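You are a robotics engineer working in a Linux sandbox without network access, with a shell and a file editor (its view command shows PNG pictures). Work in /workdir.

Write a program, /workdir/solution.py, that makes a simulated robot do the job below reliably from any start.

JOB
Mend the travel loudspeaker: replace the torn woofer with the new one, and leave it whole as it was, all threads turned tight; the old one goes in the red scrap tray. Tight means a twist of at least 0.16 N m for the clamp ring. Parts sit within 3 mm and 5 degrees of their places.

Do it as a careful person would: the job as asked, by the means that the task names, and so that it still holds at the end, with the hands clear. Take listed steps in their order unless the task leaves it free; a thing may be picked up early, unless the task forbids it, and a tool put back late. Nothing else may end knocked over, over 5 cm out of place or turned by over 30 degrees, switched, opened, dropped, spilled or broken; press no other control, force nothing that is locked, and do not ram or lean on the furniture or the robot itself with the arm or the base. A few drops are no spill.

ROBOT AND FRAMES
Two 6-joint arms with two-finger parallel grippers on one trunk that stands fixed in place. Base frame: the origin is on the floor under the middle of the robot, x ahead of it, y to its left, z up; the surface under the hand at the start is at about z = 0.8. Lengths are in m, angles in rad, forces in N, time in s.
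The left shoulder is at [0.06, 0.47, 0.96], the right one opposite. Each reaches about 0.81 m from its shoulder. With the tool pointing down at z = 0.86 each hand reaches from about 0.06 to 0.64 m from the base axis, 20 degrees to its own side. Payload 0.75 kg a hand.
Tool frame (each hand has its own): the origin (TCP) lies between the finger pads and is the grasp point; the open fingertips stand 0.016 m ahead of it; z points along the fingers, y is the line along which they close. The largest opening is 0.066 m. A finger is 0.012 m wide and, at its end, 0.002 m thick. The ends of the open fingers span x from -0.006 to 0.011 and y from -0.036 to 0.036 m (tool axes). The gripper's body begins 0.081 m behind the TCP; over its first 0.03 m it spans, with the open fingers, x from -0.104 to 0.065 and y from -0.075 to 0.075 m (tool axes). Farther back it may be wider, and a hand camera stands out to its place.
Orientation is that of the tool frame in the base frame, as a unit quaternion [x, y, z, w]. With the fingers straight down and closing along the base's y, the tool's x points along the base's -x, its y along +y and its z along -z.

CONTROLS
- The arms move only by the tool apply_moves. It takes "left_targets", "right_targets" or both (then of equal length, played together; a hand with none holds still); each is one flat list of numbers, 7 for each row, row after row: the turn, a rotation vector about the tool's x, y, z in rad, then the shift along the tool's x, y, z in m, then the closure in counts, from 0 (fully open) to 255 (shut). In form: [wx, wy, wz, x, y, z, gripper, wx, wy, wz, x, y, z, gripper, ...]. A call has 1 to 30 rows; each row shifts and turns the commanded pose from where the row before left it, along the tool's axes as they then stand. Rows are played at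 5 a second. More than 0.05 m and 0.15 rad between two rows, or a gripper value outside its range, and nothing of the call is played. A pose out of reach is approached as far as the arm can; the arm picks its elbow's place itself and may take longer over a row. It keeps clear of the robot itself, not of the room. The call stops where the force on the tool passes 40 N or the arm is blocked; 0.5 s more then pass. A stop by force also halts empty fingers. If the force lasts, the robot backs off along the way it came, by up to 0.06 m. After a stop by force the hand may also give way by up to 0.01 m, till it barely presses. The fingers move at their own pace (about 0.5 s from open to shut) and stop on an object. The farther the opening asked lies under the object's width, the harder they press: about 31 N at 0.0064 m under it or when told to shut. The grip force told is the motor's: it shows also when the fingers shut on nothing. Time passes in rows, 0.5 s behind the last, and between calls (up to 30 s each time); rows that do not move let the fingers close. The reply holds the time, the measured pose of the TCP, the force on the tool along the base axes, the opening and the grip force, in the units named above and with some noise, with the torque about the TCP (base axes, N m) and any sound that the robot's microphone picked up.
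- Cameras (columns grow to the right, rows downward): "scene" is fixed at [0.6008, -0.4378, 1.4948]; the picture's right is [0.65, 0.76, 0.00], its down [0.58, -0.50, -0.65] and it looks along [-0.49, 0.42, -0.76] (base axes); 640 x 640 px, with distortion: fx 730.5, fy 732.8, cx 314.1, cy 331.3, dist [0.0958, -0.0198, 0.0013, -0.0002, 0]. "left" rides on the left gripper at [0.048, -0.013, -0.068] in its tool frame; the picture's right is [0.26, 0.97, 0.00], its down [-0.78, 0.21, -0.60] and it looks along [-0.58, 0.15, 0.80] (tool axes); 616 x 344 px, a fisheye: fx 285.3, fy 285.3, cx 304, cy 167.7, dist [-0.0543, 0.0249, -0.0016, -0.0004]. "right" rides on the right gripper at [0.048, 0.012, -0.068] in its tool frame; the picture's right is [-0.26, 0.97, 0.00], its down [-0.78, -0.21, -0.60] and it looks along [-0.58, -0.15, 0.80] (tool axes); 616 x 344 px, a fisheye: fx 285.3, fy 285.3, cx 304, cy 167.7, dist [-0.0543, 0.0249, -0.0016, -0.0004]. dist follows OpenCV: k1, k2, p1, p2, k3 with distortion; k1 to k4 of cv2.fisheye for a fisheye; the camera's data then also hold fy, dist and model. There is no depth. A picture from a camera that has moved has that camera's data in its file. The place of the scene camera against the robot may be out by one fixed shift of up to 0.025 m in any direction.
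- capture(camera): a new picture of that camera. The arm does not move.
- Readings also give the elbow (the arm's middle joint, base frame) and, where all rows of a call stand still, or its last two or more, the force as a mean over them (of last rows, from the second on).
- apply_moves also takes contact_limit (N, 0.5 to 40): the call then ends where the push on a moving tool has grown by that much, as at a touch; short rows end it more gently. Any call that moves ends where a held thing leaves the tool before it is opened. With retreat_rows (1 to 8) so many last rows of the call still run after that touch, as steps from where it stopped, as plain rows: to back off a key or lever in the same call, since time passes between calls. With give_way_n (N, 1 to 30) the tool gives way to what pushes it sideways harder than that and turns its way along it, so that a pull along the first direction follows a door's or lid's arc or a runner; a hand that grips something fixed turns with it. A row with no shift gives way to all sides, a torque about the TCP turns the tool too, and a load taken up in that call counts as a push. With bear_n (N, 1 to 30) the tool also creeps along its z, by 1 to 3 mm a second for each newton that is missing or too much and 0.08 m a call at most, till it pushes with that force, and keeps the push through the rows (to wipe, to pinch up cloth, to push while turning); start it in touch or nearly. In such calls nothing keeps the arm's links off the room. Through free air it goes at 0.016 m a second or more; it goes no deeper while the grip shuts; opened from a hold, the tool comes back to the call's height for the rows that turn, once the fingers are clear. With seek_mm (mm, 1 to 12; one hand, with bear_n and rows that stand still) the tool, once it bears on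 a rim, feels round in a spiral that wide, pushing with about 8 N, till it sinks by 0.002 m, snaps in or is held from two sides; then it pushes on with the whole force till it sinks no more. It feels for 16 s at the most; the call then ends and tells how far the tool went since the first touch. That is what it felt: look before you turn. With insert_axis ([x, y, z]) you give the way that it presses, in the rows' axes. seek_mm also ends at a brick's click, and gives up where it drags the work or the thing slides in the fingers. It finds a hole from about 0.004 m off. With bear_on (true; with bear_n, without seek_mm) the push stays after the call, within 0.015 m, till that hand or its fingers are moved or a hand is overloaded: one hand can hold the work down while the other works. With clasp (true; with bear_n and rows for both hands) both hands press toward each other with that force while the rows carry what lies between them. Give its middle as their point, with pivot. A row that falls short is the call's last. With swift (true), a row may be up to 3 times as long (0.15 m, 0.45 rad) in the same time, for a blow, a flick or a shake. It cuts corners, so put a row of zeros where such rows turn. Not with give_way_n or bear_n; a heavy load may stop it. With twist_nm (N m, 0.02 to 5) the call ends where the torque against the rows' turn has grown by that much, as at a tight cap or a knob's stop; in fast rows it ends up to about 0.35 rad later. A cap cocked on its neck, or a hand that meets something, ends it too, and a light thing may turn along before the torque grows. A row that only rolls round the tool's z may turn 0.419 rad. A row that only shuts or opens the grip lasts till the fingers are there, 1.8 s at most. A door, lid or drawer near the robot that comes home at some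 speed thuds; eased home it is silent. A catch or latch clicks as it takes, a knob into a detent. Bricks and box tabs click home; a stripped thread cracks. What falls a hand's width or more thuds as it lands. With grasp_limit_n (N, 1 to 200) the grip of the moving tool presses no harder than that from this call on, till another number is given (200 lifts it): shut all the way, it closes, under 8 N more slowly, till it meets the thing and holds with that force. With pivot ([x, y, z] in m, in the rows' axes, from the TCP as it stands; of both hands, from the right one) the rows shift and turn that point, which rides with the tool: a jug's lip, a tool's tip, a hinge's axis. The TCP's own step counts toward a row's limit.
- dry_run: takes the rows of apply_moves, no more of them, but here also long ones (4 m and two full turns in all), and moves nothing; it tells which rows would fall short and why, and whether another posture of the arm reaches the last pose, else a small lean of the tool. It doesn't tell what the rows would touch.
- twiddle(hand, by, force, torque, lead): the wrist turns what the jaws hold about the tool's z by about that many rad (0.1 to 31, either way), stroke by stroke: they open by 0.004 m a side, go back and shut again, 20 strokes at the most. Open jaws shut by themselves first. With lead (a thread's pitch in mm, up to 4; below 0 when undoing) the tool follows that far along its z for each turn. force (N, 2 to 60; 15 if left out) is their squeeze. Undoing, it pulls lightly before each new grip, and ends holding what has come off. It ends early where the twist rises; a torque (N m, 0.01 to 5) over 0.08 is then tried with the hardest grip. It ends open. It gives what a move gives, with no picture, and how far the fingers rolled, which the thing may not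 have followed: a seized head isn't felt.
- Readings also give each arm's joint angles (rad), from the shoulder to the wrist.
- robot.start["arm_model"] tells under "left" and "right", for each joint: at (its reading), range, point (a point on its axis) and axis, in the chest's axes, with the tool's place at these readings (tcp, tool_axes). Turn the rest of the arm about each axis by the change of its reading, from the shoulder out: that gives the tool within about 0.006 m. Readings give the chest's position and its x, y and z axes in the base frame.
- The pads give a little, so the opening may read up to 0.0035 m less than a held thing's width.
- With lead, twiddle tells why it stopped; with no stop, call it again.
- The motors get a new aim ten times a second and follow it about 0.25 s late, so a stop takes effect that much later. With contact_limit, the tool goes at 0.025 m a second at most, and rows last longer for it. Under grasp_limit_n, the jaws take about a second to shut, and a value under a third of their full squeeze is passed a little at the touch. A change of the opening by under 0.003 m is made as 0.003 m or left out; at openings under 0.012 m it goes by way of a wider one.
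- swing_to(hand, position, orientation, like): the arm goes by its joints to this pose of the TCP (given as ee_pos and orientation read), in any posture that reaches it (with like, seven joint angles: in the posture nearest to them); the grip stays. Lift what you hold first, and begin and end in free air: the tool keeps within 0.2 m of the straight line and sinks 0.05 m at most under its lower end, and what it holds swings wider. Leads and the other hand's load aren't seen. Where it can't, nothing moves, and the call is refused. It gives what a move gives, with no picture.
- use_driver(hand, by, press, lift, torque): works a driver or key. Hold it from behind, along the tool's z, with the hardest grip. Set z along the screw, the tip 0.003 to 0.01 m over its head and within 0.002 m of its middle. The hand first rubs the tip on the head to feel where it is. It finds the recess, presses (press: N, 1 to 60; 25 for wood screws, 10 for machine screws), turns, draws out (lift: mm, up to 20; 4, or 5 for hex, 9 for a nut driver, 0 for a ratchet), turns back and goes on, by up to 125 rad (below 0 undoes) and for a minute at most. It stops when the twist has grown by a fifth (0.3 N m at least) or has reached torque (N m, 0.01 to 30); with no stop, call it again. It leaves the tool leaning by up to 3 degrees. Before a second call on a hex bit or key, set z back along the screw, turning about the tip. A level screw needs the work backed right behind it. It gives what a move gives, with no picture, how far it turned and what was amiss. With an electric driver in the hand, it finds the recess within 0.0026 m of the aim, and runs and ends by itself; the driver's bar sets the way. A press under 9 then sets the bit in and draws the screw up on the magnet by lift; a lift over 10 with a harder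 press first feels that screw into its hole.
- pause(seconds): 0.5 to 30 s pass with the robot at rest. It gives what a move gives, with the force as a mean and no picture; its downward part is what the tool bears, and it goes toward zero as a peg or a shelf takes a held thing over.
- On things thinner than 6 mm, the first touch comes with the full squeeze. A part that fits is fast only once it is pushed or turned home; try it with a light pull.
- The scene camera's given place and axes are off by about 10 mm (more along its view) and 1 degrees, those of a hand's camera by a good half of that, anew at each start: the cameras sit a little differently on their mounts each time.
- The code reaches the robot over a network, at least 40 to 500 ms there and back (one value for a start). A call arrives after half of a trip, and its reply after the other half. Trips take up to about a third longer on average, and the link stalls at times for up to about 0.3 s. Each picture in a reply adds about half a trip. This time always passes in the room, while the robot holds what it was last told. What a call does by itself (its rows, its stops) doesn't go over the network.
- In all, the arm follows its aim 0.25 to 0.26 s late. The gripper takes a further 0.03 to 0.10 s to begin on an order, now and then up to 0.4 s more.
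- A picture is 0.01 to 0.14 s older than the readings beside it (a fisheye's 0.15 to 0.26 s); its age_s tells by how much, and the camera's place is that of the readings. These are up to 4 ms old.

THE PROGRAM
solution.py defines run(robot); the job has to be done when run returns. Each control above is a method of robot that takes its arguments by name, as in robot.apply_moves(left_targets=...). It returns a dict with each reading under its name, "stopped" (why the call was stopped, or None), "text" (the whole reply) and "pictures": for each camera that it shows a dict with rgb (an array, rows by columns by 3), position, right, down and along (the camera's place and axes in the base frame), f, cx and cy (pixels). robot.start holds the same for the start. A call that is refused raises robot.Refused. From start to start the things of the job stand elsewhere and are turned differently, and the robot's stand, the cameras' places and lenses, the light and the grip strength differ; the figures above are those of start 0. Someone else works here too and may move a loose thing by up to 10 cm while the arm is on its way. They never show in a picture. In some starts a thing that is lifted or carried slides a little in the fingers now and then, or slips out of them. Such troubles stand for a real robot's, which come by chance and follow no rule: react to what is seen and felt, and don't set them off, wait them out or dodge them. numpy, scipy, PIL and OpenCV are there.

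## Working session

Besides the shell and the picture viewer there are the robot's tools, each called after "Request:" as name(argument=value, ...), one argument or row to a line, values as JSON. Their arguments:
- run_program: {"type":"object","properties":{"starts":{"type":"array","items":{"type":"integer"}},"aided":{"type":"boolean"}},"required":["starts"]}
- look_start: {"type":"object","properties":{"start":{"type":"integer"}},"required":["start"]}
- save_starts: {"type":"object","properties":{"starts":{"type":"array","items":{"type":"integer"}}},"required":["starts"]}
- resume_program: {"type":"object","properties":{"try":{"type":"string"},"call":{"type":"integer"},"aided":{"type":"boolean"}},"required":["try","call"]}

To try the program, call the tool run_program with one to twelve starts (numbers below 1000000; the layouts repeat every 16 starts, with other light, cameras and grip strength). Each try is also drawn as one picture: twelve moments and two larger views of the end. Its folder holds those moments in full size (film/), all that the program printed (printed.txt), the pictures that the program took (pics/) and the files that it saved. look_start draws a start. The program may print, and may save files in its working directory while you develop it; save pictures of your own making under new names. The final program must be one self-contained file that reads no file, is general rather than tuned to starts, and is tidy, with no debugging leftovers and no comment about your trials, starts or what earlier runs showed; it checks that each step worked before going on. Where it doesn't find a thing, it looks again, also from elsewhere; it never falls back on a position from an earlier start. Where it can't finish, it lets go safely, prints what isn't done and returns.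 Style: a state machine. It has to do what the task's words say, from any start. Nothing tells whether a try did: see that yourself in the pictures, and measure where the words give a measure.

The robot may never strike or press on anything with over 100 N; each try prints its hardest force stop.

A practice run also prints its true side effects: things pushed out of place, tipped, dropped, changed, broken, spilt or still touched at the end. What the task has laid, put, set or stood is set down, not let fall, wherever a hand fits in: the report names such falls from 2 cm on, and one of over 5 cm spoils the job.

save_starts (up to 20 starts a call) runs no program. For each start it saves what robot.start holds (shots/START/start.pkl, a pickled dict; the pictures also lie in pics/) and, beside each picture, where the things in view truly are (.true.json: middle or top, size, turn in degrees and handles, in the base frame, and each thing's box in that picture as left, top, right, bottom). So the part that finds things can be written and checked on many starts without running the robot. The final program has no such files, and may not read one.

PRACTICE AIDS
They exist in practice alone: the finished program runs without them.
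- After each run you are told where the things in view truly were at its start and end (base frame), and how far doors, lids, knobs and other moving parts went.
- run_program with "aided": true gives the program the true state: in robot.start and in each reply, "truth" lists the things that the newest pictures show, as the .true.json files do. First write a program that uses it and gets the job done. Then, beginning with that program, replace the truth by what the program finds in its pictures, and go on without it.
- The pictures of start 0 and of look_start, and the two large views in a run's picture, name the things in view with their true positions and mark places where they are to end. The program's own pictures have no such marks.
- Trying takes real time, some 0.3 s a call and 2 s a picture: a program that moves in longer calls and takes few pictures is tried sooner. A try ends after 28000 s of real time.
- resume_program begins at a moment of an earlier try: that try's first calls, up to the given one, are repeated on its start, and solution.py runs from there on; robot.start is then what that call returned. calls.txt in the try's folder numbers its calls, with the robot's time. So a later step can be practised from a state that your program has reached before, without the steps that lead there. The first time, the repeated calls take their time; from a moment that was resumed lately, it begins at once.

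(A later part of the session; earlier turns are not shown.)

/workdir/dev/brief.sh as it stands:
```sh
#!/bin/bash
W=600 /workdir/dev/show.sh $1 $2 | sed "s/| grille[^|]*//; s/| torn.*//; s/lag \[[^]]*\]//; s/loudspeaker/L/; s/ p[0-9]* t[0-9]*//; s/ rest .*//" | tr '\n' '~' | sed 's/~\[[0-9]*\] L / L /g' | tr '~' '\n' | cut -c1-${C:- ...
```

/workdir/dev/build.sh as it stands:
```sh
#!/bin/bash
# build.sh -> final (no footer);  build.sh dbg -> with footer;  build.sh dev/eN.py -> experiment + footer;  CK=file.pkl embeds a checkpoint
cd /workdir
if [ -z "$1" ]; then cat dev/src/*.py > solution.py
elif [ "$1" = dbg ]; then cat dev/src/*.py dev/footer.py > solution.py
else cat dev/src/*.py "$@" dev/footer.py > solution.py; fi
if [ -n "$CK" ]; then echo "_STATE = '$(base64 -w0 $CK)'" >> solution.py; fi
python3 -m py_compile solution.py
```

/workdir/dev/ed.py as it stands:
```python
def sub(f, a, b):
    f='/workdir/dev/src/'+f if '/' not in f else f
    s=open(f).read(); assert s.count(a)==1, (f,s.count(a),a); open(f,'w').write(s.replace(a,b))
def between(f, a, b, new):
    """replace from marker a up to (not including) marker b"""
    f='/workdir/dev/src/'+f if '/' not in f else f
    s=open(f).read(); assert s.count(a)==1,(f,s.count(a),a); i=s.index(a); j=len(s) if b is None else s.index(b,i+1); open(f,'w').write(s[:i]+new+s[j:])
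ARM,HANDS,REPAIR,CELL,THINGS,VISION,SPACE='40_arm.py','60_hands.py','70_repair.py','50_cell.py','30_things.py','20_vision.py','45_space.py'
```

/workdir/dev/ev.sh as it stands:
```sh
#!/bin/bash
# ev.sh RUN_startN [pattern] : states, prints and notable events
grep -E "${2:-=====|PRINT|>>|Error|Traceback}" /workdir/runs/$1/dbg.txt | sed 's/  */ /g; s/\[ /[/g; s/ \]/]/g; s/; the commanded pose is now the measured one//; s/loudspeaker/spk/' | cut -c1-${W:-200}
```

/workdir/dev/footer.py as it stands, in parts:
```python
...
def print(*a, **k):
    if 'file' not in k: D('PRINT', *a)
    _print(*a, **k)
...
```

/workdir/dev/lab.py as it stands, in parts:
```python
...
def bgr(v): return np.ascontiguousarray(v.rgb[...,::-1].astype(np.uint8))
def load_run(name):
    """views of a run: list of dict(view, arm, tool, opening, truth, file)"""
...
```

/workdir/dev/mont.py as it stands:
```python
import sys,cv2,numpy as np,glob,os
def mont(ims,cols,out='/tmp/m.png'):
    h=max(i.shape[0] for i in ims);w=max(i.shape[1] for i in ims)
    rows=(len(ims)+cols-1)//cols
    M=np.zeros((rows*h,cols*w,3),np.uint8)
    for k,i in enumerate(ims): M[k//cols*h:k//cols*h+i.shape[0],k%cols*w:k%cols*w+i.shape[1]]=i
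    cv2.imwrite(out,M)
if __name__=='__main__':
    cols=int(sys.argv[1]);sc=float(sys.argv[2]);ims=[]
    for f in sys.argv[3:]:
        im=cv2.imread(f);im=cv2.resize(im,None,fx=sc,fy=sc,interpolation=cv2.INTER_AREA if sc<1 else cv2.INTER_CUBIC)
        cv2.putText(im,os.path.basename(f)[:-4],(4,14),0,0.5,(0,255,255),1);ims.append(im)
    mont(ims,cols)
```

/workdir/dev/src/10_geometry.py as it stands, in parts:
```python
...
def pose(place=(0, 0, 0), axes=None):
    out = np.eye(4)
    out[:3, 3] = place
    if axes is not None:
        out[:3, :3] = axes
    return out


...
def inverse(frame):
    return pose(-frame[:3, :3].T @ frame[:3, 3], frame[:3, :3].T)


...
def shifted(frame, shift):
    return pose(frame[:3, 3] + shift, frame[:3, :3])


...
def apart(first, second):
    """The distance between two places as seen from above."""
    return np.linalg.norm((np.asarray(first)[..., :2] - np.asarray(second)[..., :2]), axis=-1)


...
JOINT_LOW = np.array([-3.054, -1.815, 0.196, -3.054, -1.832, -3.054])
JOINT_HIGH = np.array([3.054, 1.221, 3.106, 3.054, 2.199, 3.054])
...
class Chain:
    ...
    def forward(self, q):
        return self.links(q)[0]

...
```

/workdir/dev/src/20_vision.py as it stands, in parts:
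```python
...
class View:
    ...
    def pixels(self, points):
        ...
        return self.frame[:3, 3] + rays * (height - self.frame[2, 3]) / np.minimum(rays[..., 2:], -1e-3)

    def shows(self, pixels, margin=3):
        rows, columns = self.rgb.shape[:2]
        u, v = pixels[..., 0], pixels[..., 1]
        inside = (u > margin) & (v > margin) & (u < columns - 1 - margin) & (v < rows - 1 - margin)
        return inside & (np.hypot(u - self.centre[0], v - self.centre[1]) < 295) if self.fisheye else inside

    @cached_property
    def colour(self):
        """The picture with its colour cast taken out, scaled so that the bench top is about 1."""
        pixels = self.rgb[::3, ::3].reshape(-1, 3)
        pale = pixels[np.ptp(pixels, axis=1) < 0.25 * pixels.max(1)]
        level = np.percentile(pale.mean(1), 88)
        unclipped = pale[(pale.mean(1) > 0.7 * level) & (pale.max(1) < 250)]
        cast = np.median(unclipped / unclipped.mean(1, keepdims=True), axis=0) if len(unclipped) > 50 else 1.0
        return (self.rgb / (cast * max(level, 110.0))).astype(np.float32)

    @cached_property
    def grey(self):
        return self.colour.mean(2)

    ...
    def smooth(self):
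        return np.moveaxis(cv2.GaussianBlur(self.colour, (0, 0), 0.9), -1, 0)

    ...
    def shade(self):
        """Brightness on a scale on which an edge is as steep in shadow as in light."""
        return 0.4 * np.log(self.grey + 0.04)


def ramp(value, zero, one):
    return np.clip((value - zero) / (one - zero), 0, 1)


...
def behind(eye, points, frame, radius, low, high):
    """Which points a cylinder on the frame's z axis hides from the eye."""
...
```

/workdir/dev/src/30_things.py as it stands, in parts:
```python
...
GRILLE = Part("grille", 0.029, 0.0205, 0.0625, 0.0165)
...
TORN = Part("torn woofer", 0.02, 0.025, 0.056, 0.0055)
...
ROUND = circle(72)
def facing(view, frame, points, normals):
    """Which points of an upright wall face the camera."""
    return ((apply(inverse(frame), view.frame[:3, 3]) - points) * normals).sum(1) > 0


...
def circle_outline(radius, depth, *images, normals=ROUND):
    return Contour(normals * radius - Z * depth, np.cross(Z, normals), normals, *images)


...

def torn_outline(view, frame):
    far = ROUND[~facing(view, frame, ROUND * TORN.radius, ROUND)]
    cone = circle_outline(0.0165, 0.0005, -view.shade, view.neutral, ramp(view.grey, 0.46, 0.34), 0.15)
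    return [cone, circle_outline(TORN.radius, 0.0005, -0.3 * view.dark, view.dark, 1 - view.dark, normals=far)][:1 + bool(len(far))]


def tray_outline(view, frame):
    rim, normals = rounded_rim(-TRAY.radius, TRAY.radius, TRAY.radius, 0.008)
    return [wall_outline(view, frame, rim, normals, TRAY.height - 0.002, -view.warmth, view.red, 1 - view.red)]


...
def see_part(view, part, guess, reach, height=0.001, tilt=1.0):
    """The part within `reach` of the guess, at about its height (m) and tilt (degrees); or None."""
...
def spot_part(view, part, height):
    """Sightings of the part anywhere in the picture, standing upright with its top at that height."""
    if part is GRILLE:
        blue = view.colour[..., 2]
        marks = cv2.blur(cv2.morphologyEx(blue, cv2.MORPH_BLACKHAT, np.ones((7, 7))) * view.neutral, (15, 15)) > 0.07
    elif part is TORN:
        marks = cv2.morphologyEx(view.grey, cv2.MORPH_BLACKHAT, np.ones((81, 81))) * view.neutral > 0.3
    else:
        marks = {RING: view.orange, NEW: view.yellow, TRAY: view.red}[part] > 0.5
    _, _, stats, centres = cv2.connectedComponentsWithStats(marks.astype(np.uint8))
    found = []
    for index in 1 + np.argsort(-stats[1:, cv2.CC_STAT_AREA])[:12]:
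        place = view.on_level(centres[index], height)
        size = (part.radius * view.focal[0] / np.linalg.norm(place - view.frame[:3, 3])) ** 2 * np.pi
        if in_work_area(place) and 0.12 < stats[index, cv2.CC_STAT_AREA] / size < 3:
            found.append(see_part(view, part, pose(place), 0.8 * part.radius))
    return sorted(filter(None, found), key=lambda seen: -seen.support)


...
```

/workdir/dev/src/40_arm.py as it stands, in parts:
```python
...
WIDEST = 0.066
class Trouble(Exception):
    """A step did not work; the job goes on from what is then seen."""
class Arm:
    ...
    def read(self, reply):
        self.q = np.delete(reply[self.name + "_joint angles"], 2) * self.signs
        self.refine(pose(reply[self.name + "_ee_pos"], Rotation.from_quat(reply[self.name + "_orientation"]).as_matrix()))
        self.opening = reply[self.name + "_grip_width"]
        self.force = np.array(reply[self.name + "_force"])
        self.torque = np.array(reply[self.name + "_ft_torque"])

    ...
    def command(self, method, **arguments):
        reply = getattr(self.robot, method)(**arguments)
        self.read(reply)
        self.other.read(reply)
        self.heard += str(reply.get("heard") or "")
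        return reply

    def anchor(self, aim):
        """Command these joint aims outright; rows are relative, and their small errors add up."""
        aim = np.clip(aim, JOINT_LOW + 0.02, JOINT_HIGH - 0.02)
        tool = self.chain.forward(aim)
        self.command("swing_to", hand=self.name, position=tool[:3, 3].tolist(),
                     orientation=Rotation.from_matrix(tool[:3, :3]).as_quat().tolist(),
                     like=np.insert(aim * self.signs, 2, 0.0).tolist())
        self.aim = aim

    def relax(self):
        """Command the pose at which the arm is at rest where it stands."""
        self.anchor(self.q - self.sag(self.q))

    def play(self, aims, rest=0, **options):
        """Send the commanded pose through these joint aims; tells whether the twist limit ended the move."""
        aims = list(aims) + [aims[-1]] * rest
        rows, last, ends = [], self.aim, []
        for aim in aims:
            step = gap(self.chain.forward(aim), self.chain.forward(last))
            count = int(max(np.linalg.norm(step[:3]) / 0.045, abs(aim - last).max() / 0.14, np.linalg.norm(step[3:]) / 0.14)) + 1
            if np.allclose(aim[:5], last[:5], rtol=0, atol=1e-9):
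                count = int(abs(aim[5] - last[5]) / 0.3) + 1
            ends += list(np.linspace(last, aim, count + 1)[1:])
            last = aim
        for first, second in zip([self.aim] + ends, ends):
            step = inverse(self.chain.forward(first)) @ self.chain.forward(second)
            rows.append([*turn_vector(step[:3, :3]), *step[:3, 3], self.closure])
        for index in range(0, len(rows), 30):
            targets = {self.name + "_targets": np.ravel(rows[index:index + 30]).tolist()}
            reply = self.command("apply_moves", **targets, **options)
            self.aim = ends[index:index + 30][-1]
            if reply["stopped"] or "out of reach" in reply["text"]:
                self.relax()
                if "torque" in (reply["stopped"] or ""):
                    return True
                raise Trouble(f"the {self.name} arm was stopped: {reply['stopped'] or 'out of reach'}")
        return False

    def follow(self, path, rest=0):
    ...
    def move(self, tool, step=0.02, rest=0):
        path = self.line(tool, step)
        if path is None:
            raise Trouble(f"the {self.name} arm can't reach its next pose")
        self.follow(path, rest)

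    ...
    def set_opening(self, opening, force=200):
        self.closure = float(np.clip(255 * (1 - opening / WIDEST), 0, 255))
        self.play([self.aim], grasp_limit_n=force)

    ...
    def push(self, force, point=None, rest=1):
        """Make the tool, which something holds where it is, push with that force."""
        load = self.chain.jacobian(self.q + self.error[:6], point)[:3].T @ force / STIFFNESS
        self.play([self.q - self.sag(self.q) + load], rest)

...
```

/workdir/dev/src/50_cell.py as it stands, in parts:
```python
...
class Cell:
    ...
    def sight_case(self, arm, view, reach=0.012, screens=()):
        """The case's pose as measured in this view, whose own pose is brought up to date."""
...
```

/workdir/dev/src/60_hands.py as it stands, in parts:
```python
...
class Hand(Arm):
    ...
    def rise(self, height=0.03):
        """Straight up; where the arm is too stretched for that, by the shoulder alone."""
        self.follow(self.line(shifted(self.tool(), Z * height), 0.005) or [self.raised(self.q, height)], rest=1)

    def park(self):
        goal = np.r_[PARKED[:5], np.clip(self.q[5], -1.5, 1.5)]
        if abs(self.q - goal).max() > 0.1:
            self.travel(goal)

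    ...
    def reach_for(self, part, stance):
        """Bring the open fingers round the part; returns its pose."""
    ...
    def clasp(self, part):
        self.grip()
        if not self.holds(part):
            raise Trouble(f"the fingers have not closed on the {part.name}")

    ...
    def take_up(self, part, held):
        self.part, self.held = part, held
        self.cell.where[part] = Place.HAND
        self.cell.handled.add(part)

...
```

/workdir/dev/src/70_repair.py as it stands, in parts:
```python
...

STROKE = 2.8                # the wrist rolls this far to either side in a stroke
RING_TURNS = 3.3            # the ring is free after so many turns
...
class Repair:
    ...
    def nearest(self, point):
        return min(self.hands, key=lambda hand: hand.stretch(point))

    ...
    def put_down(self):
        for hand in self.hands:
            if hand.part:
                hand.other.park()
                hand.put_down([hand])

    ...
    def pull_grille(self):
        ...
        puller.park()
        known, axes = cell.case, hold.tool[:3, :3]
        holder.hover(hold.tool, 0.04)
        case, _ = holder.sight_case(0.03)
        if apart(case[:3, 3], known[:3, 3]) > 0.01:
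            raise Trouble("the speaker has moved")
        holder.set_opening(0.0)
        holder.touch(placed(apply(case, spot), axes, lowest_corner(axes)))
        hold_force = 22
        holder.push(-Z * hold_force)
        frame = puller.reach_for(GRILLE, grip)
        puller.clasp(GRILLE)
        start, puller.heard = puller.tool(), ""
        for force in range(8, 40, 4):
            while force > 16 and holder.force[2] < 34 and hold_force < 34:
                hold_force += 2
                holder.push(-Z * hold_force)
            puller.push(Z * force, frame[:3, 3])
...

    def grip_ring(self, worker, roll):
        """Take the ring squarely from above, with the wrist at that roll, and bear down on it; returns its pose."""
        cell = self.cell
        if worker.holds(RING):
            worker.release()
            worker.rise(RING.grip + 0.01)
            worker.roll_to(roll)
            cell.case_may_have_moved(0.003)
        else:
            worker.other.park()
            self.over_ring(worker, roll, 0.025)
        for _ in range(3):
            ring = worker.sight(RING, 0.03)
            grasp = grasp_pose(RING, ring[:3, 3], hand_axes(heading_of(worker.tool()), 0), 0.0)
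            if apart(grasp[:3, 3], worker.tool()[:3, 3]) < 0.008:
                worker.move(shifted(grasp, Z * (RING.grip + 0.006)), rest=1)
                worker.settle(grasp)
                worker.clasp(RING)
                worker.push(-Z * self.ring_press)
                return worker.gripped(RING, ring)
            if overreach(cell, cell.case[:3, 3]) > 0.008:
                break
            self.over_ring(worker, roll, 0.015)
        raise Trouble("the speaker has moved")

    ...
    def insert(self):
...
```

View /tmp/m.png

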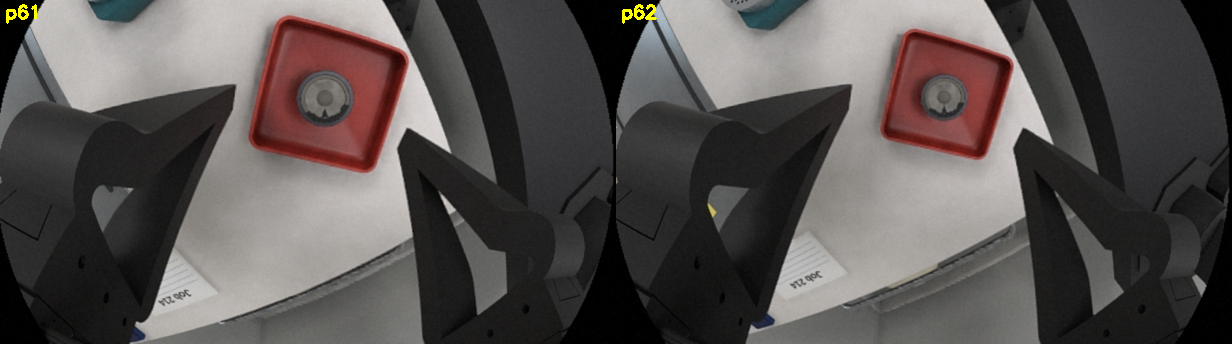

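```bash
cd /workdir; python3 - <<'E'
exec(open('dev/ed.py').read())
between(THINGS,'def torn_outline','def tray_outline','''def torn_outline(view, frame):
    """The dark rim, against the grey cone inside it and, on its far side, against what lies behind."""
    far = ROUND[~facing(view, frame, ROUND * TORN.radius, ROUND)]
    contours = [circle_outline(0.0165, 0.0005, -view.shade, view.neutral, view.dull, 0.1)]
    if len(far):
        contours.append(circle_outline(TORN.radius, 0.0005, view.shade, view.dull, np.ones_like(view.dull), 0.1, normals=far))
    return contours


''')
sub(VISION,'''        return 0.4 * np.log(self.grey + 0.04)''','''        return 0.4 * np.log(self.colour.max(2) + 0.04)''')
sub(VISION,'''    @cached_property
    def dark(self):''','''    @cached_property
    def dull(self):
        return ramp(self.smooth.max(0), 0.7, 0.5)

    @cached_property
    def dark(self):''')
sub(THINGS,'''        marks = cv2.morphologyEx(view.grey, cv2.MORPH_BLACKHAT, np.ones((81, 81))) * view.neutral > 0.3
''','''        rims = cv2.morphologyEx(cv2.GaussianBlur(view.shade, (0, 0), 0.9), cv2.MORPH_BLACKHAT, np.ones((15, 15)))
        marks = (view.neutral > 0.5) & (rims < 0.06)
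''')
sub(THINGS,"cv2.CC_STAT_AREA])[:12]:","cv2.CC_STAT_AREA])[:20]:")
E
cat > /tmp/t2.py <<'E'
exec(open('/workdir/dev/lab.py').read())
for run in ('031_start12','049_start1','049_start2','043_start5'):
  out=[];n=[0,0,0,0]
  for w in load_run(run)[:75]:
    v=w['view']; T=w['truth']
    if 'torn woofer' not in T: continue
    t=T['torn woofer']; c=np.array(t['centre'])
    if 'clamp ring' in T and apart(T['clamp ring']['centre'],c)<.02 and c[2]>.83: continue
    g=pose(c+Z*.0125); d=np.linalg.norm(g[:3,3]-v.frame[:3,3])
    if d>.3 or not v.shows(v.pixels(g[:3,3]),30): continue
    s=see_part(v,TORN,g,.02,.002,2)
    sp=spot_part(v,TORN,g[2,3]); ds=[int(apart(x.frame[:3,3],c)*1e3) for x in sp]
    sl=np.degrees(np.arccos((v.frame[2,3]-g[2,3])/d))
    out.append(f"p{w['pic']} d{d*1e3:.0f} a{sl:.0f} "+(f"{s.share:.2f}/{apart(s.frame[:3,3],c)*1e3:.0f}" if s else 'NONE')+str(ds))
  print(run,' | '.join(out[:22]))
E
python3 /tmp/t2.py
```

```text
031_start12 p28 d130 a26 0.84/4[4] | p29 d114 a28 0.84/4[4] | p30 d100 a33 0.89/5[] | p31 d99 a32 0.90/4[3] | p32 d126 a25 0.85/4[4] | p33 d222 a60 0.89/3[3] | p34 d212 a64 0.90/3[2] | p35 d216 a62 NONE[] | p36 d202 a46 NONE[] | p37 d196 a49 NONE[] | p38 d190 a51 NONE[] | p39 d142 a44 1.02/4[4] | p40 d133 a50 0.87/4[4] | p41 d136 a48 0.97/5[4] | p42 d197 a43 0.80/4[3] | p43 d188 a45 0.88/4[3] | p44 d188 a45 0.84/3[3] | p45 d230 a52 0.77/2[1] | p46 d223 a54 0.73/2[2] | p47 d224 a54 0.77/2[2] | p48 d213 a58 0.69/1[1] | p49 d219 a57 0.76/2[1]
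049_start1 p25 d112 a18 0.88/7[6] | p26 d97 a21 0.90/7[6] | p27 d84 a25 0.82/6[] | p28 d84 a26 0.81/5[] | p29 d111 a21 0.92/6[5] | p33 d225 a52 0.63/7[] | p34 d221 a53 NONE[] | p35 d216 a55 0.85/8[6] | p39 d227 a52 0.85/8[] | p40 d222 a53 0.82/7[] | p41 d217 a55 0.82/7[6] | p50 d227 a58 NONE[] | p51 d215 a62 NONE[] | p52 d213 a57 NONE[] | p61 d196 a9 0.79/6[5]
049_start2 p24 d119 a57 1.03/7[7] | p25 d134 a12 0.63/7[6] | p26 d118 a14 0.68/6[] | p27 d100 a16 0.83/7[7] | p28 d99 a12 0.84/6[5] | p29 d124 a8 0.91/5[4] | p30 d224 a59 NONE[] | p36 d278 a70 NONE[] | p39 d246 a56 0.88/12[14] | p42 d257 a56 0.77/6[7] | p43 d238 a63 0.75/9[9] | p44 d247 a59 0.77/7[7] | p45 d237 a64 0.75/7[9] | p46 d247 a59 0.76/10[8] | p47 d237 a64 0.75/9[7] | p48 d247 a59 0.78/9[8] | p49 d237 a64 0.77/9[10] | p50 d253 a60 NONE[] | p51 d244 a65 NONE[] | p53 d190 a58 0.68/10[9] | p54 d180 a62 0.75/10[9] | p55 d183 a62 0.76/10[9]
043_start5 p31 d117 a14 0.80/3[2] | p32 d101 a16 0.82/3[2] | p33 d88 a18 0.84/2[] | p34 d88 a18 0.75/4[] | p35 d115 a14 0.89/4[3] | p39 d230 a54 NONE[] | p46 d262 a20 NONE[] | p47 d288 a29 0.66/6[5] | p56 d263 a20 NONE[] | p57 d289 a29 0.75/5[4] | p66 d261 a20 NONE[] | p67 d288 a29 0.67/6[5] | p76 d261 a20 NONE[] | p77 d289 a29 0.71/5[4] | p86 d264 a20 NONE[] | p87 d290 a29 0.68/5[5]
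```

```bash
cd /workdir; sed -i "s/' | '.join(out\[:22\])/' | '.join(out[22:34])/; s/for run in (.*):/for run in ('049_start2',):/" /tmp/t2.py; python3 /tmp/t2.py
python3 - <<'E'
exec(open('/workdir/dev/ed.py').read())
between(ARM,'    def anchor(self, aim):','    def relax(self):','''    def anchor(self, aim):
        """Command these joint aims outright; rows are relative, and their small errors add up."""
        aim = np.clip(aim, JOINT_LOW + 0.02, JOINT_HIGH - 0.02)
        tool = self.chain.forward(aim)
        try:
            self.command("swing_to", hand=self.name, position=tool[:3, 3].tolist(),
                         orientation=Rotation.from_matrix(tool[:3, :3]).as_quat().tolist(),
                         like=np.insert(aim * self.signs, 2, 0.0).tolist())
            self.aim = aim
        except self.robot.Refused:      # a swing wants more room round the other hand than rows do
            self.play([aim])

''')
sub(ARM,'''            if reply["stopped"] or "out of reach" in reply["text"]:
                self.relax()
                if "torque" in (reply["stopped"] or ""):
                    return True
                raise Trouble(f"the {self.name} arm was stopped: {reply['stopped'] or 'out of reach'}")
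        return False
''','''            if reply["stopped"]:
                self.aim, self.other.aim = self.q.copy(), self.other.q.copy()
                if "torque" in reply["stopped"]:
                    self.relax()
                    return True
                raise Trouble(f"the {self.name} arm was {reply['stopped'].split(';')[0]}")
            if "out of reach" in reply["text"]:
                raise Trouble(f"the {self.name} arm fell short")
        return False
''')
between(REPAIR,"        hold_force = 22\n","    def grip_ring(",'''        holder.push(-Z * PULLS[0][0])
        frame = puller.reach_for(GRILLE, grip)
        puller.clasp(GRILLE)
        start = puller.tool()
        self.prise(puller, holder, frame[:3, 3])
        puller.take_up(GRILLE, inverse(start) @ frame)
        puller.move(shifted(start, Z * 0.032), 0.005, rest=1)
        holder.rise()
        holder.park()
        holder.set_opening(WIDEST)
        puller.sight_case()
        puller.put_down([puller, self.nearest(cell.case[:3, 3])])

    def prise(self, puller, holder, top):
        """Pull ever harder till the grille comes. Where the arm's strength ends, pressing the case back down adds to it."""
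        height, puller.heard, last = puller.tool()[2, 3], "", PULLS[0]
        for forces in PULLS[1:]:
            try:
                if forces[0] != last[0]:
                    holder.push(-Z * forces[0])
                else:
                    puller.push(Z * forces[1], top)
            except Trouble:
                if "pop" not in puller.heard:
                    raise
            if "pop" in puller.heard or (forces[1] <= 16 and puller.tool()[2, 3] > height + 0.006):
                return
            last = forces
        raise Trouble("the grille has not come off")

''')
sub(REPAIR,"STROKE = 2.8 ","""PULLS = [(22, 0), (22, 8), (22, 12), (22, 16), (22, 20), (22, 24), (26, 24), (26, 28),    # N: on the case, on the grille
         (18, 28), (26, 28), (26, 32), (16, 32), (27, 32)]
STROKE = 2.8 """)
E
dev/build.sh dbg
```

```text
049_start2 p59 d262 a55 NONE[] | p60 d260 a56 NONE[] | p61 d197 a12 0.76/5[5] | p62 d240 a12 NONE[] | p66 d196 a13 NONE[5] | p67 d240 a13 0.56/9[9] | p71 d197 a13 0.59/8[8] | p72 d243 a14 NONE[] | p76 d197 a13 NONE[8] | p77 d240 a14 0.56/9[8] | p81 d197 a12 NONE[] | p82 d242 a14 0.57/9[8]
```

Request:
run_program(
  starts=[3,0,4,5],
  aided=true,
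)

```text
start 3: the program ran to its end; ended at 590 s after 381 calls; force stops 1, the hardest at 40 N; side effects: none; picture: runs/050_start3/film.png
truly, at the start (base frame, m): travel loudspeaker middle [0.392, 0.09, 0.824], turned -43.0 degrees; new woofer middle [0.422, -0.028, 0.812], turned -83.0 degrees; clamp ring middle [0.369, 0.111, 0.851], turned -43.0 degrees; round grille middle [0.369, 0.111, 0.852], turned -43.0 degrees; torn woofer middle [0.369, 0.111, 0.843], turned -43.0 degrees; red scrap tray top [0.34, 0.24, 0.804], turned -87.0 degrees; scrap tray middle [0.34, 0.24, 0.812], turned -87.0 degrees; index card middle [0.59, 0.265, 0.801], turned 0.0 degrees; bottom cover middle [0.651, 0.0, 0.802], turned -88.0 degrees; rubber stamp middle [0.695, 0.235, 0.833], turned -90.0 degrees; fault note middle [0.66, 0.12, 0.802], turned -82.0 degrees; ink pad middle [0.75, 0.295, 0.805], turned -90.0 degrees; screw tray middle [0.6, -0.305, 0.804], turned -90.0 degrees
truly, at the end (base frame, m): travel loudspeaker middle [0.39, 0.094, 0.824], turned -48.0 degrees; new woofer middle [0.369, 0.117, 0.843], turned 26.0 degrees; clamp ring middle [0.37, 0.117, 0.851], turned 66.0 degrees; round grille middle [0.37, 0.117, 0.852], turned -47.0 degrees; torn woofer middle [0.342, 0.238, 0.816], turned -32.0 degrees; red scrap tray top [0.341, 0.239, 0.804], turned -87.0 degrees; scrap tray middle [0.341, 0.239, 0.812], turned -87.0 degrees; screw tray middle [0.6, -0.305, 0.804], turned -90.0 degrees; laptop middle [0.663, -0.6, 0.813], turned -90.0 degrees; battery link middle [0.624, -0.339, 0.804], turned -82.0 degrees; index card middle [0.59, 0.265, 0.801], turned 0.0 degrees; board screw middle [0.614, -0.278, 0.805], turned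 -50.0 degrees; board screw middle [0.63, -0.282, 0.805], turned 30.0 degrees; laptop lid middle [0.661, -0.6, 0.802], turned to -0.0 degrees (shut 0.0, open 125.0); board screw middle [0.614, -0.259, 0.805], turned -90.0 degrees; board screw middle [0.63, -0.263, 0.805], turned -10.0 degrees
truly, parts that move: laptop lid turns from 0 (shut) to 125 (open) degrees: -0 at the start, -0 to -0 on the way, -0 at the end; glue drying box power key slides from 0 (shut) to 2 (open) mm: -0 at the start, -0 to -0 on the way, -0 at the end
put the new woofer in: the new woofer does not sit right
The loudspeaker is mended.

start 0: the program ran to its end; ended at 460 s after 215 calls; force stops 0; side effects: none; picture: runs/050_start0/film.png
truly, at the start (base frame, m): travel loudspeaker middle [0.365, -0.234, 0.824], turned -85.0 degrees; new woofer middle [0.265, -0.139, 0.812], turned -158.0 degrees; clamp ring middle [0.362, -0.203, 0.851], turned -85.0 degrees; round grille middle [0.362, -0.203, 0.852], turned -85.0 degrees; torn woofer middle [0.362, -0.203, 0.843], turned -85.0 degrees; red scrap tray top [0.319, 0.005, 0.804], turned -20.0 degrees; scrap tray middle [0.319, 0.005, 0.812], turned -20.0 degrees; index card middle [0.54, 0.115, 0.801], turned 0.0 degrees; screw tray middle [0.55, -0.455, 0.804], turned -90.0 degrees; fault note middle [0.61, -0.03, 0.802], turned -82.0 degrees; rubber stamp middle [0.645, 0.085, 0.833], turned -90.0 degrees; bottom cover middle [0.601, -0.15, 0.802], turned -88.0 degrees
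truly, at the end (base frame, m): travel loudspeaker middle [0.352, -0.21, 0.824], turned -85.0 degrees; new woofer middle [0.265, -0.139, 0.812], turned -158.0 degrees; clamp ring middle [0.349, -0.18, 0.851], turned -85.0 degrees; round grille middle [0.349, -0.18, 0.854], turned -86.0 degrees; torn woofer middle [0.349, -0.18, 0.843], turned -85.0 degrees; red scrap tray top [0.319, 0.005, 0.804], turned -20.0 degrees; screw tray middle [0.55, -0.455, 0.804], turned -90.0 degrees; battery link middle [0.574, -0.489, 0.804], turned -82.0 degrees; right-channel speaker middle [0.652, -0.442, 0.805], turned -90.0 degrees; port board middle [0.682, -0.592, 0.817], turned -90.0 degrees; laptop middle [0.613, -0.75, 0.813], turned -90.0 degrees
truly, parts that move: glue drying box power key slides from 0 (shut) to 2 (open) mm: -0 at the start, -0 to -0 on the way, -0 at the end; glue drying box lid turns from 0 (shut) to 100 (open) degrees: -0 at the start, -0 to -0 on the way, -0 at the end
pull the grille off: the grille has slipped from the fingers
find a thing: the grille is nowhere to be seen
find a thing: the grille is nowhere to be seen
find a thing: the grille is nowhere to be seen
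find a thing: the grille is nowhere to be seen
find a thing: the grille is nowhere to be seen
Not done: find a thing; unscrew the clamp ring; put the torn woofer in the scrap tray; put the new woofer in; set the clamp ring on its thread; turn the clamp ring tight; set the grille on; press the grille home; check the work.

start 4: the program ran to its end; ended at 607 s after 379 calls; force stops 0; side effects: none; picture: runs/050_start4/film.png
truly, at the start (base frame, m): travel loudspeaker middle [0.527, 0.093, 0.824], turned -115.0 degrees; new woofer middle [0.39, -0.08, 0.812], turned -119.0 degrees; clamp ring middle [0.54, 0.121, 0.851], turned -115.0 degrees; round grille middle [0.54, 0.121, 0.852], turned -115.0 degrees; torn woofer middle [0.54, 0.121, 0.843], turned -115.0 degrees; red scrap tray top [0.44, 0.24, 0.804], turned -87.0 degrees; scrap tray middle [0.44, 0.24, 0.812], turned -87.0 degrees; index card middle [0.69, 0.265, 0.801], turned 0.0 degrees
truly, at the end (base frame, m): travel loudspeaker middle [0.53, 0.092, 0.824], turned -118.0 degrees; new woofer middle [0.544, 0.119, 0.843], turned -115.0 degrees; clamp ring middle [0.544, 0.119, 0.851], turned 19.0 degrees; round grille middle [0.544, 0.119, 0.852], turned -116.0 degrees; torn woofer middle [0.443, 0.24, 0.816], turned -147.0 degrees; red scrap tray top [0.44, 0.24, 0.804], turned -87.0 degrees; scrap tray middle [0.44, 0.24, 0.812], turned -87.0 degrees
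truly, parts that move: glue drying box power key slides from 0 (shut) to 2 (open) mm: -0 at the start, -0 to -0 on the way, -0 at the end
set the grille on: the grille stands elsewhere than planned for
The loudspeaker is mended.

start 5: the program ran to its end; ended at 681 s after 373 calls; force stops 0; side effects: none; picture: runs/050_start5/film.png
truly, at the start (base frame, m): travel loudspeaker middle [0.327, -0.013, 0.824], turned -65.0 degrees; new woofer middle [0.236, -0.193, 0.812], turned -7.0 degrees; clamp ring middle [0.314, 0.015, 0.851], turned -65.0 degrees; round grille middle [0.314, 0.015, 0.852], turned -65.0 degrees; torn woofer middle [0.314, 0.015, 0.843], turned -65.0 degrees; red scrap tray top [0.29, 0.19, 0.804], turned -87.0 degrees; scrap tray middle [0.29, 0.19, 0.812], turned -87.0 degrees; index card middle [0.54, 0.215, 0.801], turned 0.0 degrees; rubber stamp middle [0.645, 0.185, 0.833], turned -90.0 degrees; fault note middle [0.61, 0.07, 0.802], turned -82.0 degrees; ink pad middle [0.7, 0.245, 0.805], turned -90.0 degrees; bottom cover middle [0.601, -0.05, 0.802], turned -88.0 degrees
truly, at the end (base frame, m): travel loudspeaker middle [0.327, -0.008, 0.824], turned -65.0 degrees; new woofer middle [0.314, 0.02, 0.843], turned 1.0 degrees; clamp ring middle [0.314, 0.02, 0.851], turned -86.0 degrees; round grille middle [0.314, 0.02, 0.852], turned -75.0 degrees; torn woofer middle [0.293, 0.186, 0.816], turned -57.0 degrees; red scrap tray top [0.291, 0.188, 0.804], turned -87.0 degrees; screw tray middle [0.55, -0.355, 0.804], turned -90.0 degrees; battery link middle [0.574, -0.389, 0.804], turned -82.0 degrees; laptop middle [0.613, -0.65, 0.813], turned -90.0 degrees; scrap tray middle [0.291, 0.188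, 0.812], turned -87.0 degrees; laptop lid middle [0.611, -0.65, 0.802], turned to -0.0 degrees (shut 0.0, open 125.0); index card middle [0.54, 0.215, 0.801], turned 0.0 degrees; right-channel speaker middle [0.652, -0.342, 0.805], turned -90.0 degrees; port board middle [0.682, -0.492, 0.817], turned -90.0 degrees; left-channel speaker middle [0.634, -0.703, 0.825], turned -59.0 degrees
truly, parts that move: laptop lid turns from 0 (shut) to 125 (open) degrees: -0 at the start, -0 to -0 on the way, -0 at the end; glue drying box power key slides from 0 (shut) to 2 (open) mm: -0 at the start, -0 to -0 on the way, -0 at the end
put the new woofer in: the right arm was stopped in row 6 (right hand): the held thing left the tool
The loudspeaker is mended.
```

```bash
cd /workdir; W=200 dev/ev.sh 050_start0 "=====|PRINT|>>|push" | sed 's/| torn.*//' | head -14; python3 dev/calls.py 050_start0 50 66 left | cut -c1-170;  echo; W=230 dev/ev.sh 050_start5 "INSERT|PRINT|>>|SEARCH" | sed 's/| grille.*| new/| new/' | tail -9;  W=230 dev/ev.sh 050_start3 "INSERT|PRINT|>>|SEARCH" | sed 's/| grille.*| new/| new/' | tail -8; W=230 dev/ev.sh 050_start4 "FIT_GR|PRINT|SLIDE|UNSCREW" | sed 's/| ring.*//'
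```

```text
[2 p0 t2] ===== SEARCH spk [365 -234 824] y-85 t0 | grille [362 -203 852] y-85 t0 | ring [362 -203 851] y-85 t0 
[3 p1 t2] ===== CALIBRATE spk [365 -234 824] y-85 t0 | grille [362 -203 852] y-85 t0 | ring [362 -203 851] y-85 t0 
[19 p7 t49] ===== SEARCH spk [365 -234 824] y-85 t0 | grille [362 -203 852] y-85 t0 | ring [362 -203 851] y-85 t0 
[20 p8 t49] ===== SLIDE spk [365 -234 824] y-85 t0 | grille [362 -203 852] y-85 t0 | ring [362 -203 851] y-85 t0 
[34 p11 t77] ===== PULL_GRILLE spk [351 -211 824] y-85 t0 | grille [348 -180 852] y-85 t0 | ring [348 -180 851] y-85 t0 
[41 p12 t92] push right -22.0 F [-6.6 -1.2 27.4] z 857.6
[60 p14 t119] push left 8.0 F [0.8 -4.4 -7.5] z 858.5
[61 p14 t121] >> apply_moves ['heard: pop', 'stopped in row 2 (left hand): the held thing left the tool']
[66 p15 t131] PRINT pull the grille off: the grille has slipped from the fingers
[73 p15 t138] ===== SEARCH spk [352 -210 824] y-85 t0 | grille [349 -180 854] y-86 t0 | ring [349 -180 851] y-85 t0 
[98 p25 t202] PRINT find a thing: the grille is nowhere to be seen
[102 p25 t206] ===== SEARCH spk [352 -210 824] y-85 t0 | grille [349 -180 854] y-86 t0 | ring [349 -180 851] y-85 t0 
[126 p35 t264] PRINT find a thing: the grille is nowhere to be seen
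[130 p35 t268] ===== SEARCH spk [352 -210 824] y-85 t0 | grille [349 -180 854] y-86 t0 | ring [349 -180 851] y-85 t0 
50 apply l n2 t108 p[ 335.4 -178.2 863.5] q5 -2.35 F[-1 4 1] Tz0.07 w65.9
51 apply l n2 t109 p[ 335.8 -179.6 864.7] q5 -2.35 F[1 0 0] Tz0.02 w65.9
52 apply l n2 t110 p[ 333.7 -180.2 862.1] q5 -2.36 F[ 2 -2 0] Tz0.03 w65.9
53 apply l n2 t111 p[ 335.5 -179. 862.4] q5 -2.35 F[ 1 -3 -1] Tz-0.04 w65.9
54 apply l n2 t112 p[ 335.9 -177. 861.3] q5 -2.34 F[ 1 -2 0] Tz-0.02 w65.9
55 apply l n2 t114 p[ 333.7 -178.5 861.3] q5 -2.36 F[-1 3 -1] Tz-0.04 w65.9
56 apply l n2 t115 p[ 333.7 -178.6 860.8] q5 -2.39 F[0 2 0] Tz0.04 w65.9
57 apply l n2 t116 p[ 334.7 -177.7 860.6] q5 -2.38 F[-1 1 -1] Tz-0.02 w65.9
58 apply l n1 t117 p[ 333.1 -178.3 861.3] q5 -2.37 F[-1 1 0] Tz-0.09 w57.2 {'grasp_limit_n': 4}
59 apply l n2 t118 p[ 333.2 -178.4 861.3] q5 -2.38 F[-1 0 -1] Tz0.11 w56.5 {'grasp_limit_n': 200}
60 apply l n2 t119 p[ 333.4 -178.3 861.4] q5 -2.38 F[ 1 -4 -8] Tz0.15 w56.5
61 apply l n2 t121 p[ 335.2 -183.7 892.4] q5 -2.38 F[-2 4 0] Tz-0.03 w0.0 stopped in row 2 (left hand): the held thing left the tool; pop
62 apply l n4 t123 p[ 333.3 -178.4 896.8] q5 -2.44 F[-1 1 -1] Tz-0.03 w0.0
63 apply l n0 t125 p[ 333.5 -178.8 898.8] q5 -2.44 F[ 1 0 -2] Tz0.00 w0.0
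64 apply l n0 t129 p[ 333.8 -179.2 901.4] q5 -2.44 F[ 0 -1 -2] Tz0.00 w0.0
65 apply l n0 t131 p[ 333.9 -179.6 902.1] q5 -2.44 F[ 0 -2 -1] Tz0.00 w0.0 {'grasp_limit_n': 200}
66 look l louds [ 352 -210 824] y-85 t0 | grill [ 349 -180 854] y-86 t0 | ring [ 349 -180 851] y-85 t0 | torn [ 349 -180 843] y-85 t0 | new [ 265 -139 812] y-158 t0

[39 p11 t93] >> apply_moves ['heard: pop']
[154 p30 t311] ===== INSERT spk [328 -11 824] y-64 t0 | new [236 -193 812] y-7 t0
[166 p33 t336] >> apply_moves ['stopped in row 6 (right hand): the held thing left the tool']
[166 p33 t336] PRINT put the new woofer in: the right arm was stopped in row 6 (right hand): the held thing left the tool
[173 p33 t344] ===== SEARCH spk [328 -11 824] y-64 t0 | new [250 -166 812] y-12 t0
[175 p34 t346] ===== INSERT spk [328 -11 824] y-64 t0 | new [250 -166 812] y-12 t0
[297 p54 t569] >> apply_moves ['stopped in row 16 (left hand): the torque grew by the amount asked']
[367 p64 t668] >> apply_moves ['heard: snap']
[373 p66 t681] PRINT The spk is mended.
[2 p0 t2] ===== SEARCH spk [392 90 824] y-43 t0 | new [422 -28 812] y-83 t0
[42 p10 t82] >> apply_moves ['heard: pop', 'stopped in row 2 (right hand): the force on the tool passed its limit at 40 N (the readings are from after the stop)']
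[159 p29 t279] ===== INSERT spk [389 91 824] y-45 t0 | new [422 -28 812] y-83 t0
[187 p35 t318] PRINT put the new woofer in: the new woofer does not sit right
[191 p35 t321] ===== INSERT spk [389 91 824] y-45 t0 | new [367 113 843] y17 t0
[312 p55 t504] >> apply_moves ['stopped in row 17 (left hand): the torque grew by the amount asked']
[375 p65 t579] >> apply_moves ['heard: snap']
[381 p67 t590] PRINT The spk is mended.
[19 p7 t56] ===== SLIDE spk [527 93 824] y-115 t0 | grille [540 121 852] y-115 t0 
[73 p15 t155] ===== UNSCREW spk [492 103 824] y-115 t0 | grille [398 125 810] y1 t0 
[312 p55 t517] ===== FIT_GRILLE spk [493 107 824] y-115 t0 | grille [398 125 810] y1 t0 
[314 p56 t520] PRINT set the grille on: the grille stands elsewhere than planned for
[318 p56 t523] ===== FIT_GRILLE spk [493 107 824] y-115 t0 | grille [380 100 810] y0 t0 
[361 p64 t582] ===== SLIDE_BACK spk [493 107 824] y-115 t0 | grille [506 135 852] y-115 t0 
[379 p68 t607] PRINT The spk is mended.
```

```bash
cd /workdir; cat > /tmp/t6.py <<'E'
exec(open('/workdir/dev/lab.py').read())
ims=[]
for run,name,cond in (('043_start5','new woofer',lambda t:t['tilt']>30),('043_start2','clamp ring',lambda t:t['tilt']>30),('049_start3','round grille',lambda t:t['tilt']>10),('050_start0','round grille',lambda t:t['centre'][2]>.853)):
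    c=[]
    for w in load_run(run):
        t=w['truth'].get(name); v=w['view']
        if t and 'tilt' in t and cond(t):
            px=v.pixels(np.array(t['centre'])); d=np.linalg.norm(v.frame[:3,3]-t['centre'])
            if v.shows(px,40): c.append((d,w['pic'],px,v,t))
    c.sort(key=lambda x:x[0]); print(run,[(x[1],round(x[0],2)) for x in c[:8]], c and c[0][4])
    for d,p,px,v,t in (c[:1]+c[len(c)//2:][:1]):
        r=int(.045*285/d); im=cv2.getRectSubPix(bgr(v),(2*r,2*r),tuple(map(float,px))); im=cv2.resize(im,(300,300),interpolation=cv2.INTER_CUBIC); cv2.putText(im,f'p{p}',(5,18),0,.6,(0,255,255),2); ims.append(im)
while len(ims)%4: ims.append(0*ims[0])
cv2.imwrite('/tmp/m.png',np.vstack([np.hstack(ims[i:i+4]) for i in range(0,len(ims),4)]))
E
python3 /tmp/t6.py
```

```text
043_start5 [(41, np.float64(0.13)), (42, np.float64(0.25)), (72, np.float64(0.25)), (62, np.float64(0.25)), (92, np.float64(0.25)), (52, np.float64(0.25)), (82, np.float64(0.25)), (51, np.float64(0.39))] {'name': 'new woofer', 'centre': [0.578, 0.066, 0.818], 'size': [0.04, 0.04, 0.025], 'yaw': -85.0, 'tilt': 67, 'foot_top_z': [0.787, 0.849]}
043_start2 [(68, np.float64(0.23)), (65, np.float64(0.23)), (67, np.float64(0.23)), (63, np.float64(0.23)), (66, np.float64(0.23)), (64, np.float64(0.23)), (62, np.float64(0.23)), (61, np.float64(0.28))] {'name': 'clamp ring', 'centre': [0.285, -0.055, 0.808], 'size': [0.051, 0.05, 0.016], 'yaw': 116.0, 'tilt': 180, 'foot_top_z': [0.8, 0.816]}
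049_start3 [(19, np.float64(0.11)), (26, np.float64(0.11)), (22, np.float64(0.11)), (18, np.float64(0.12)), (21, np.float64(0.13)), (25, np.float64(0.13)), (20, np.float64(0.13)), (24, np.float64(0.13))] {'name': 'round grille', 'centre': [0.372, 0.104, 0.863], 'size': [0.058, 0.058, 0.021], 'yaw': -47.0, 'tilt': 23, 'foot_top_z': [0.841, 0.885]}
050_start0 [(15, np.float64(0.12)), (56, np.float64(0.21)), (46, np.float64(0.21)), (26, np.float64(0.21)), (16, np.float64(0.21)), (36, np.float64(0.21)), (39, np.float64(0.24)), (29, np.float64(0.24))] {'name': 'round grille', 'centre': [0.349, -0.18, 0.854], 'size': [0.058, 0.058, 0.021], 'yaw': -86.0, 'tilt': 0, 'foot_top_z': [0.843, 0.864]}
```

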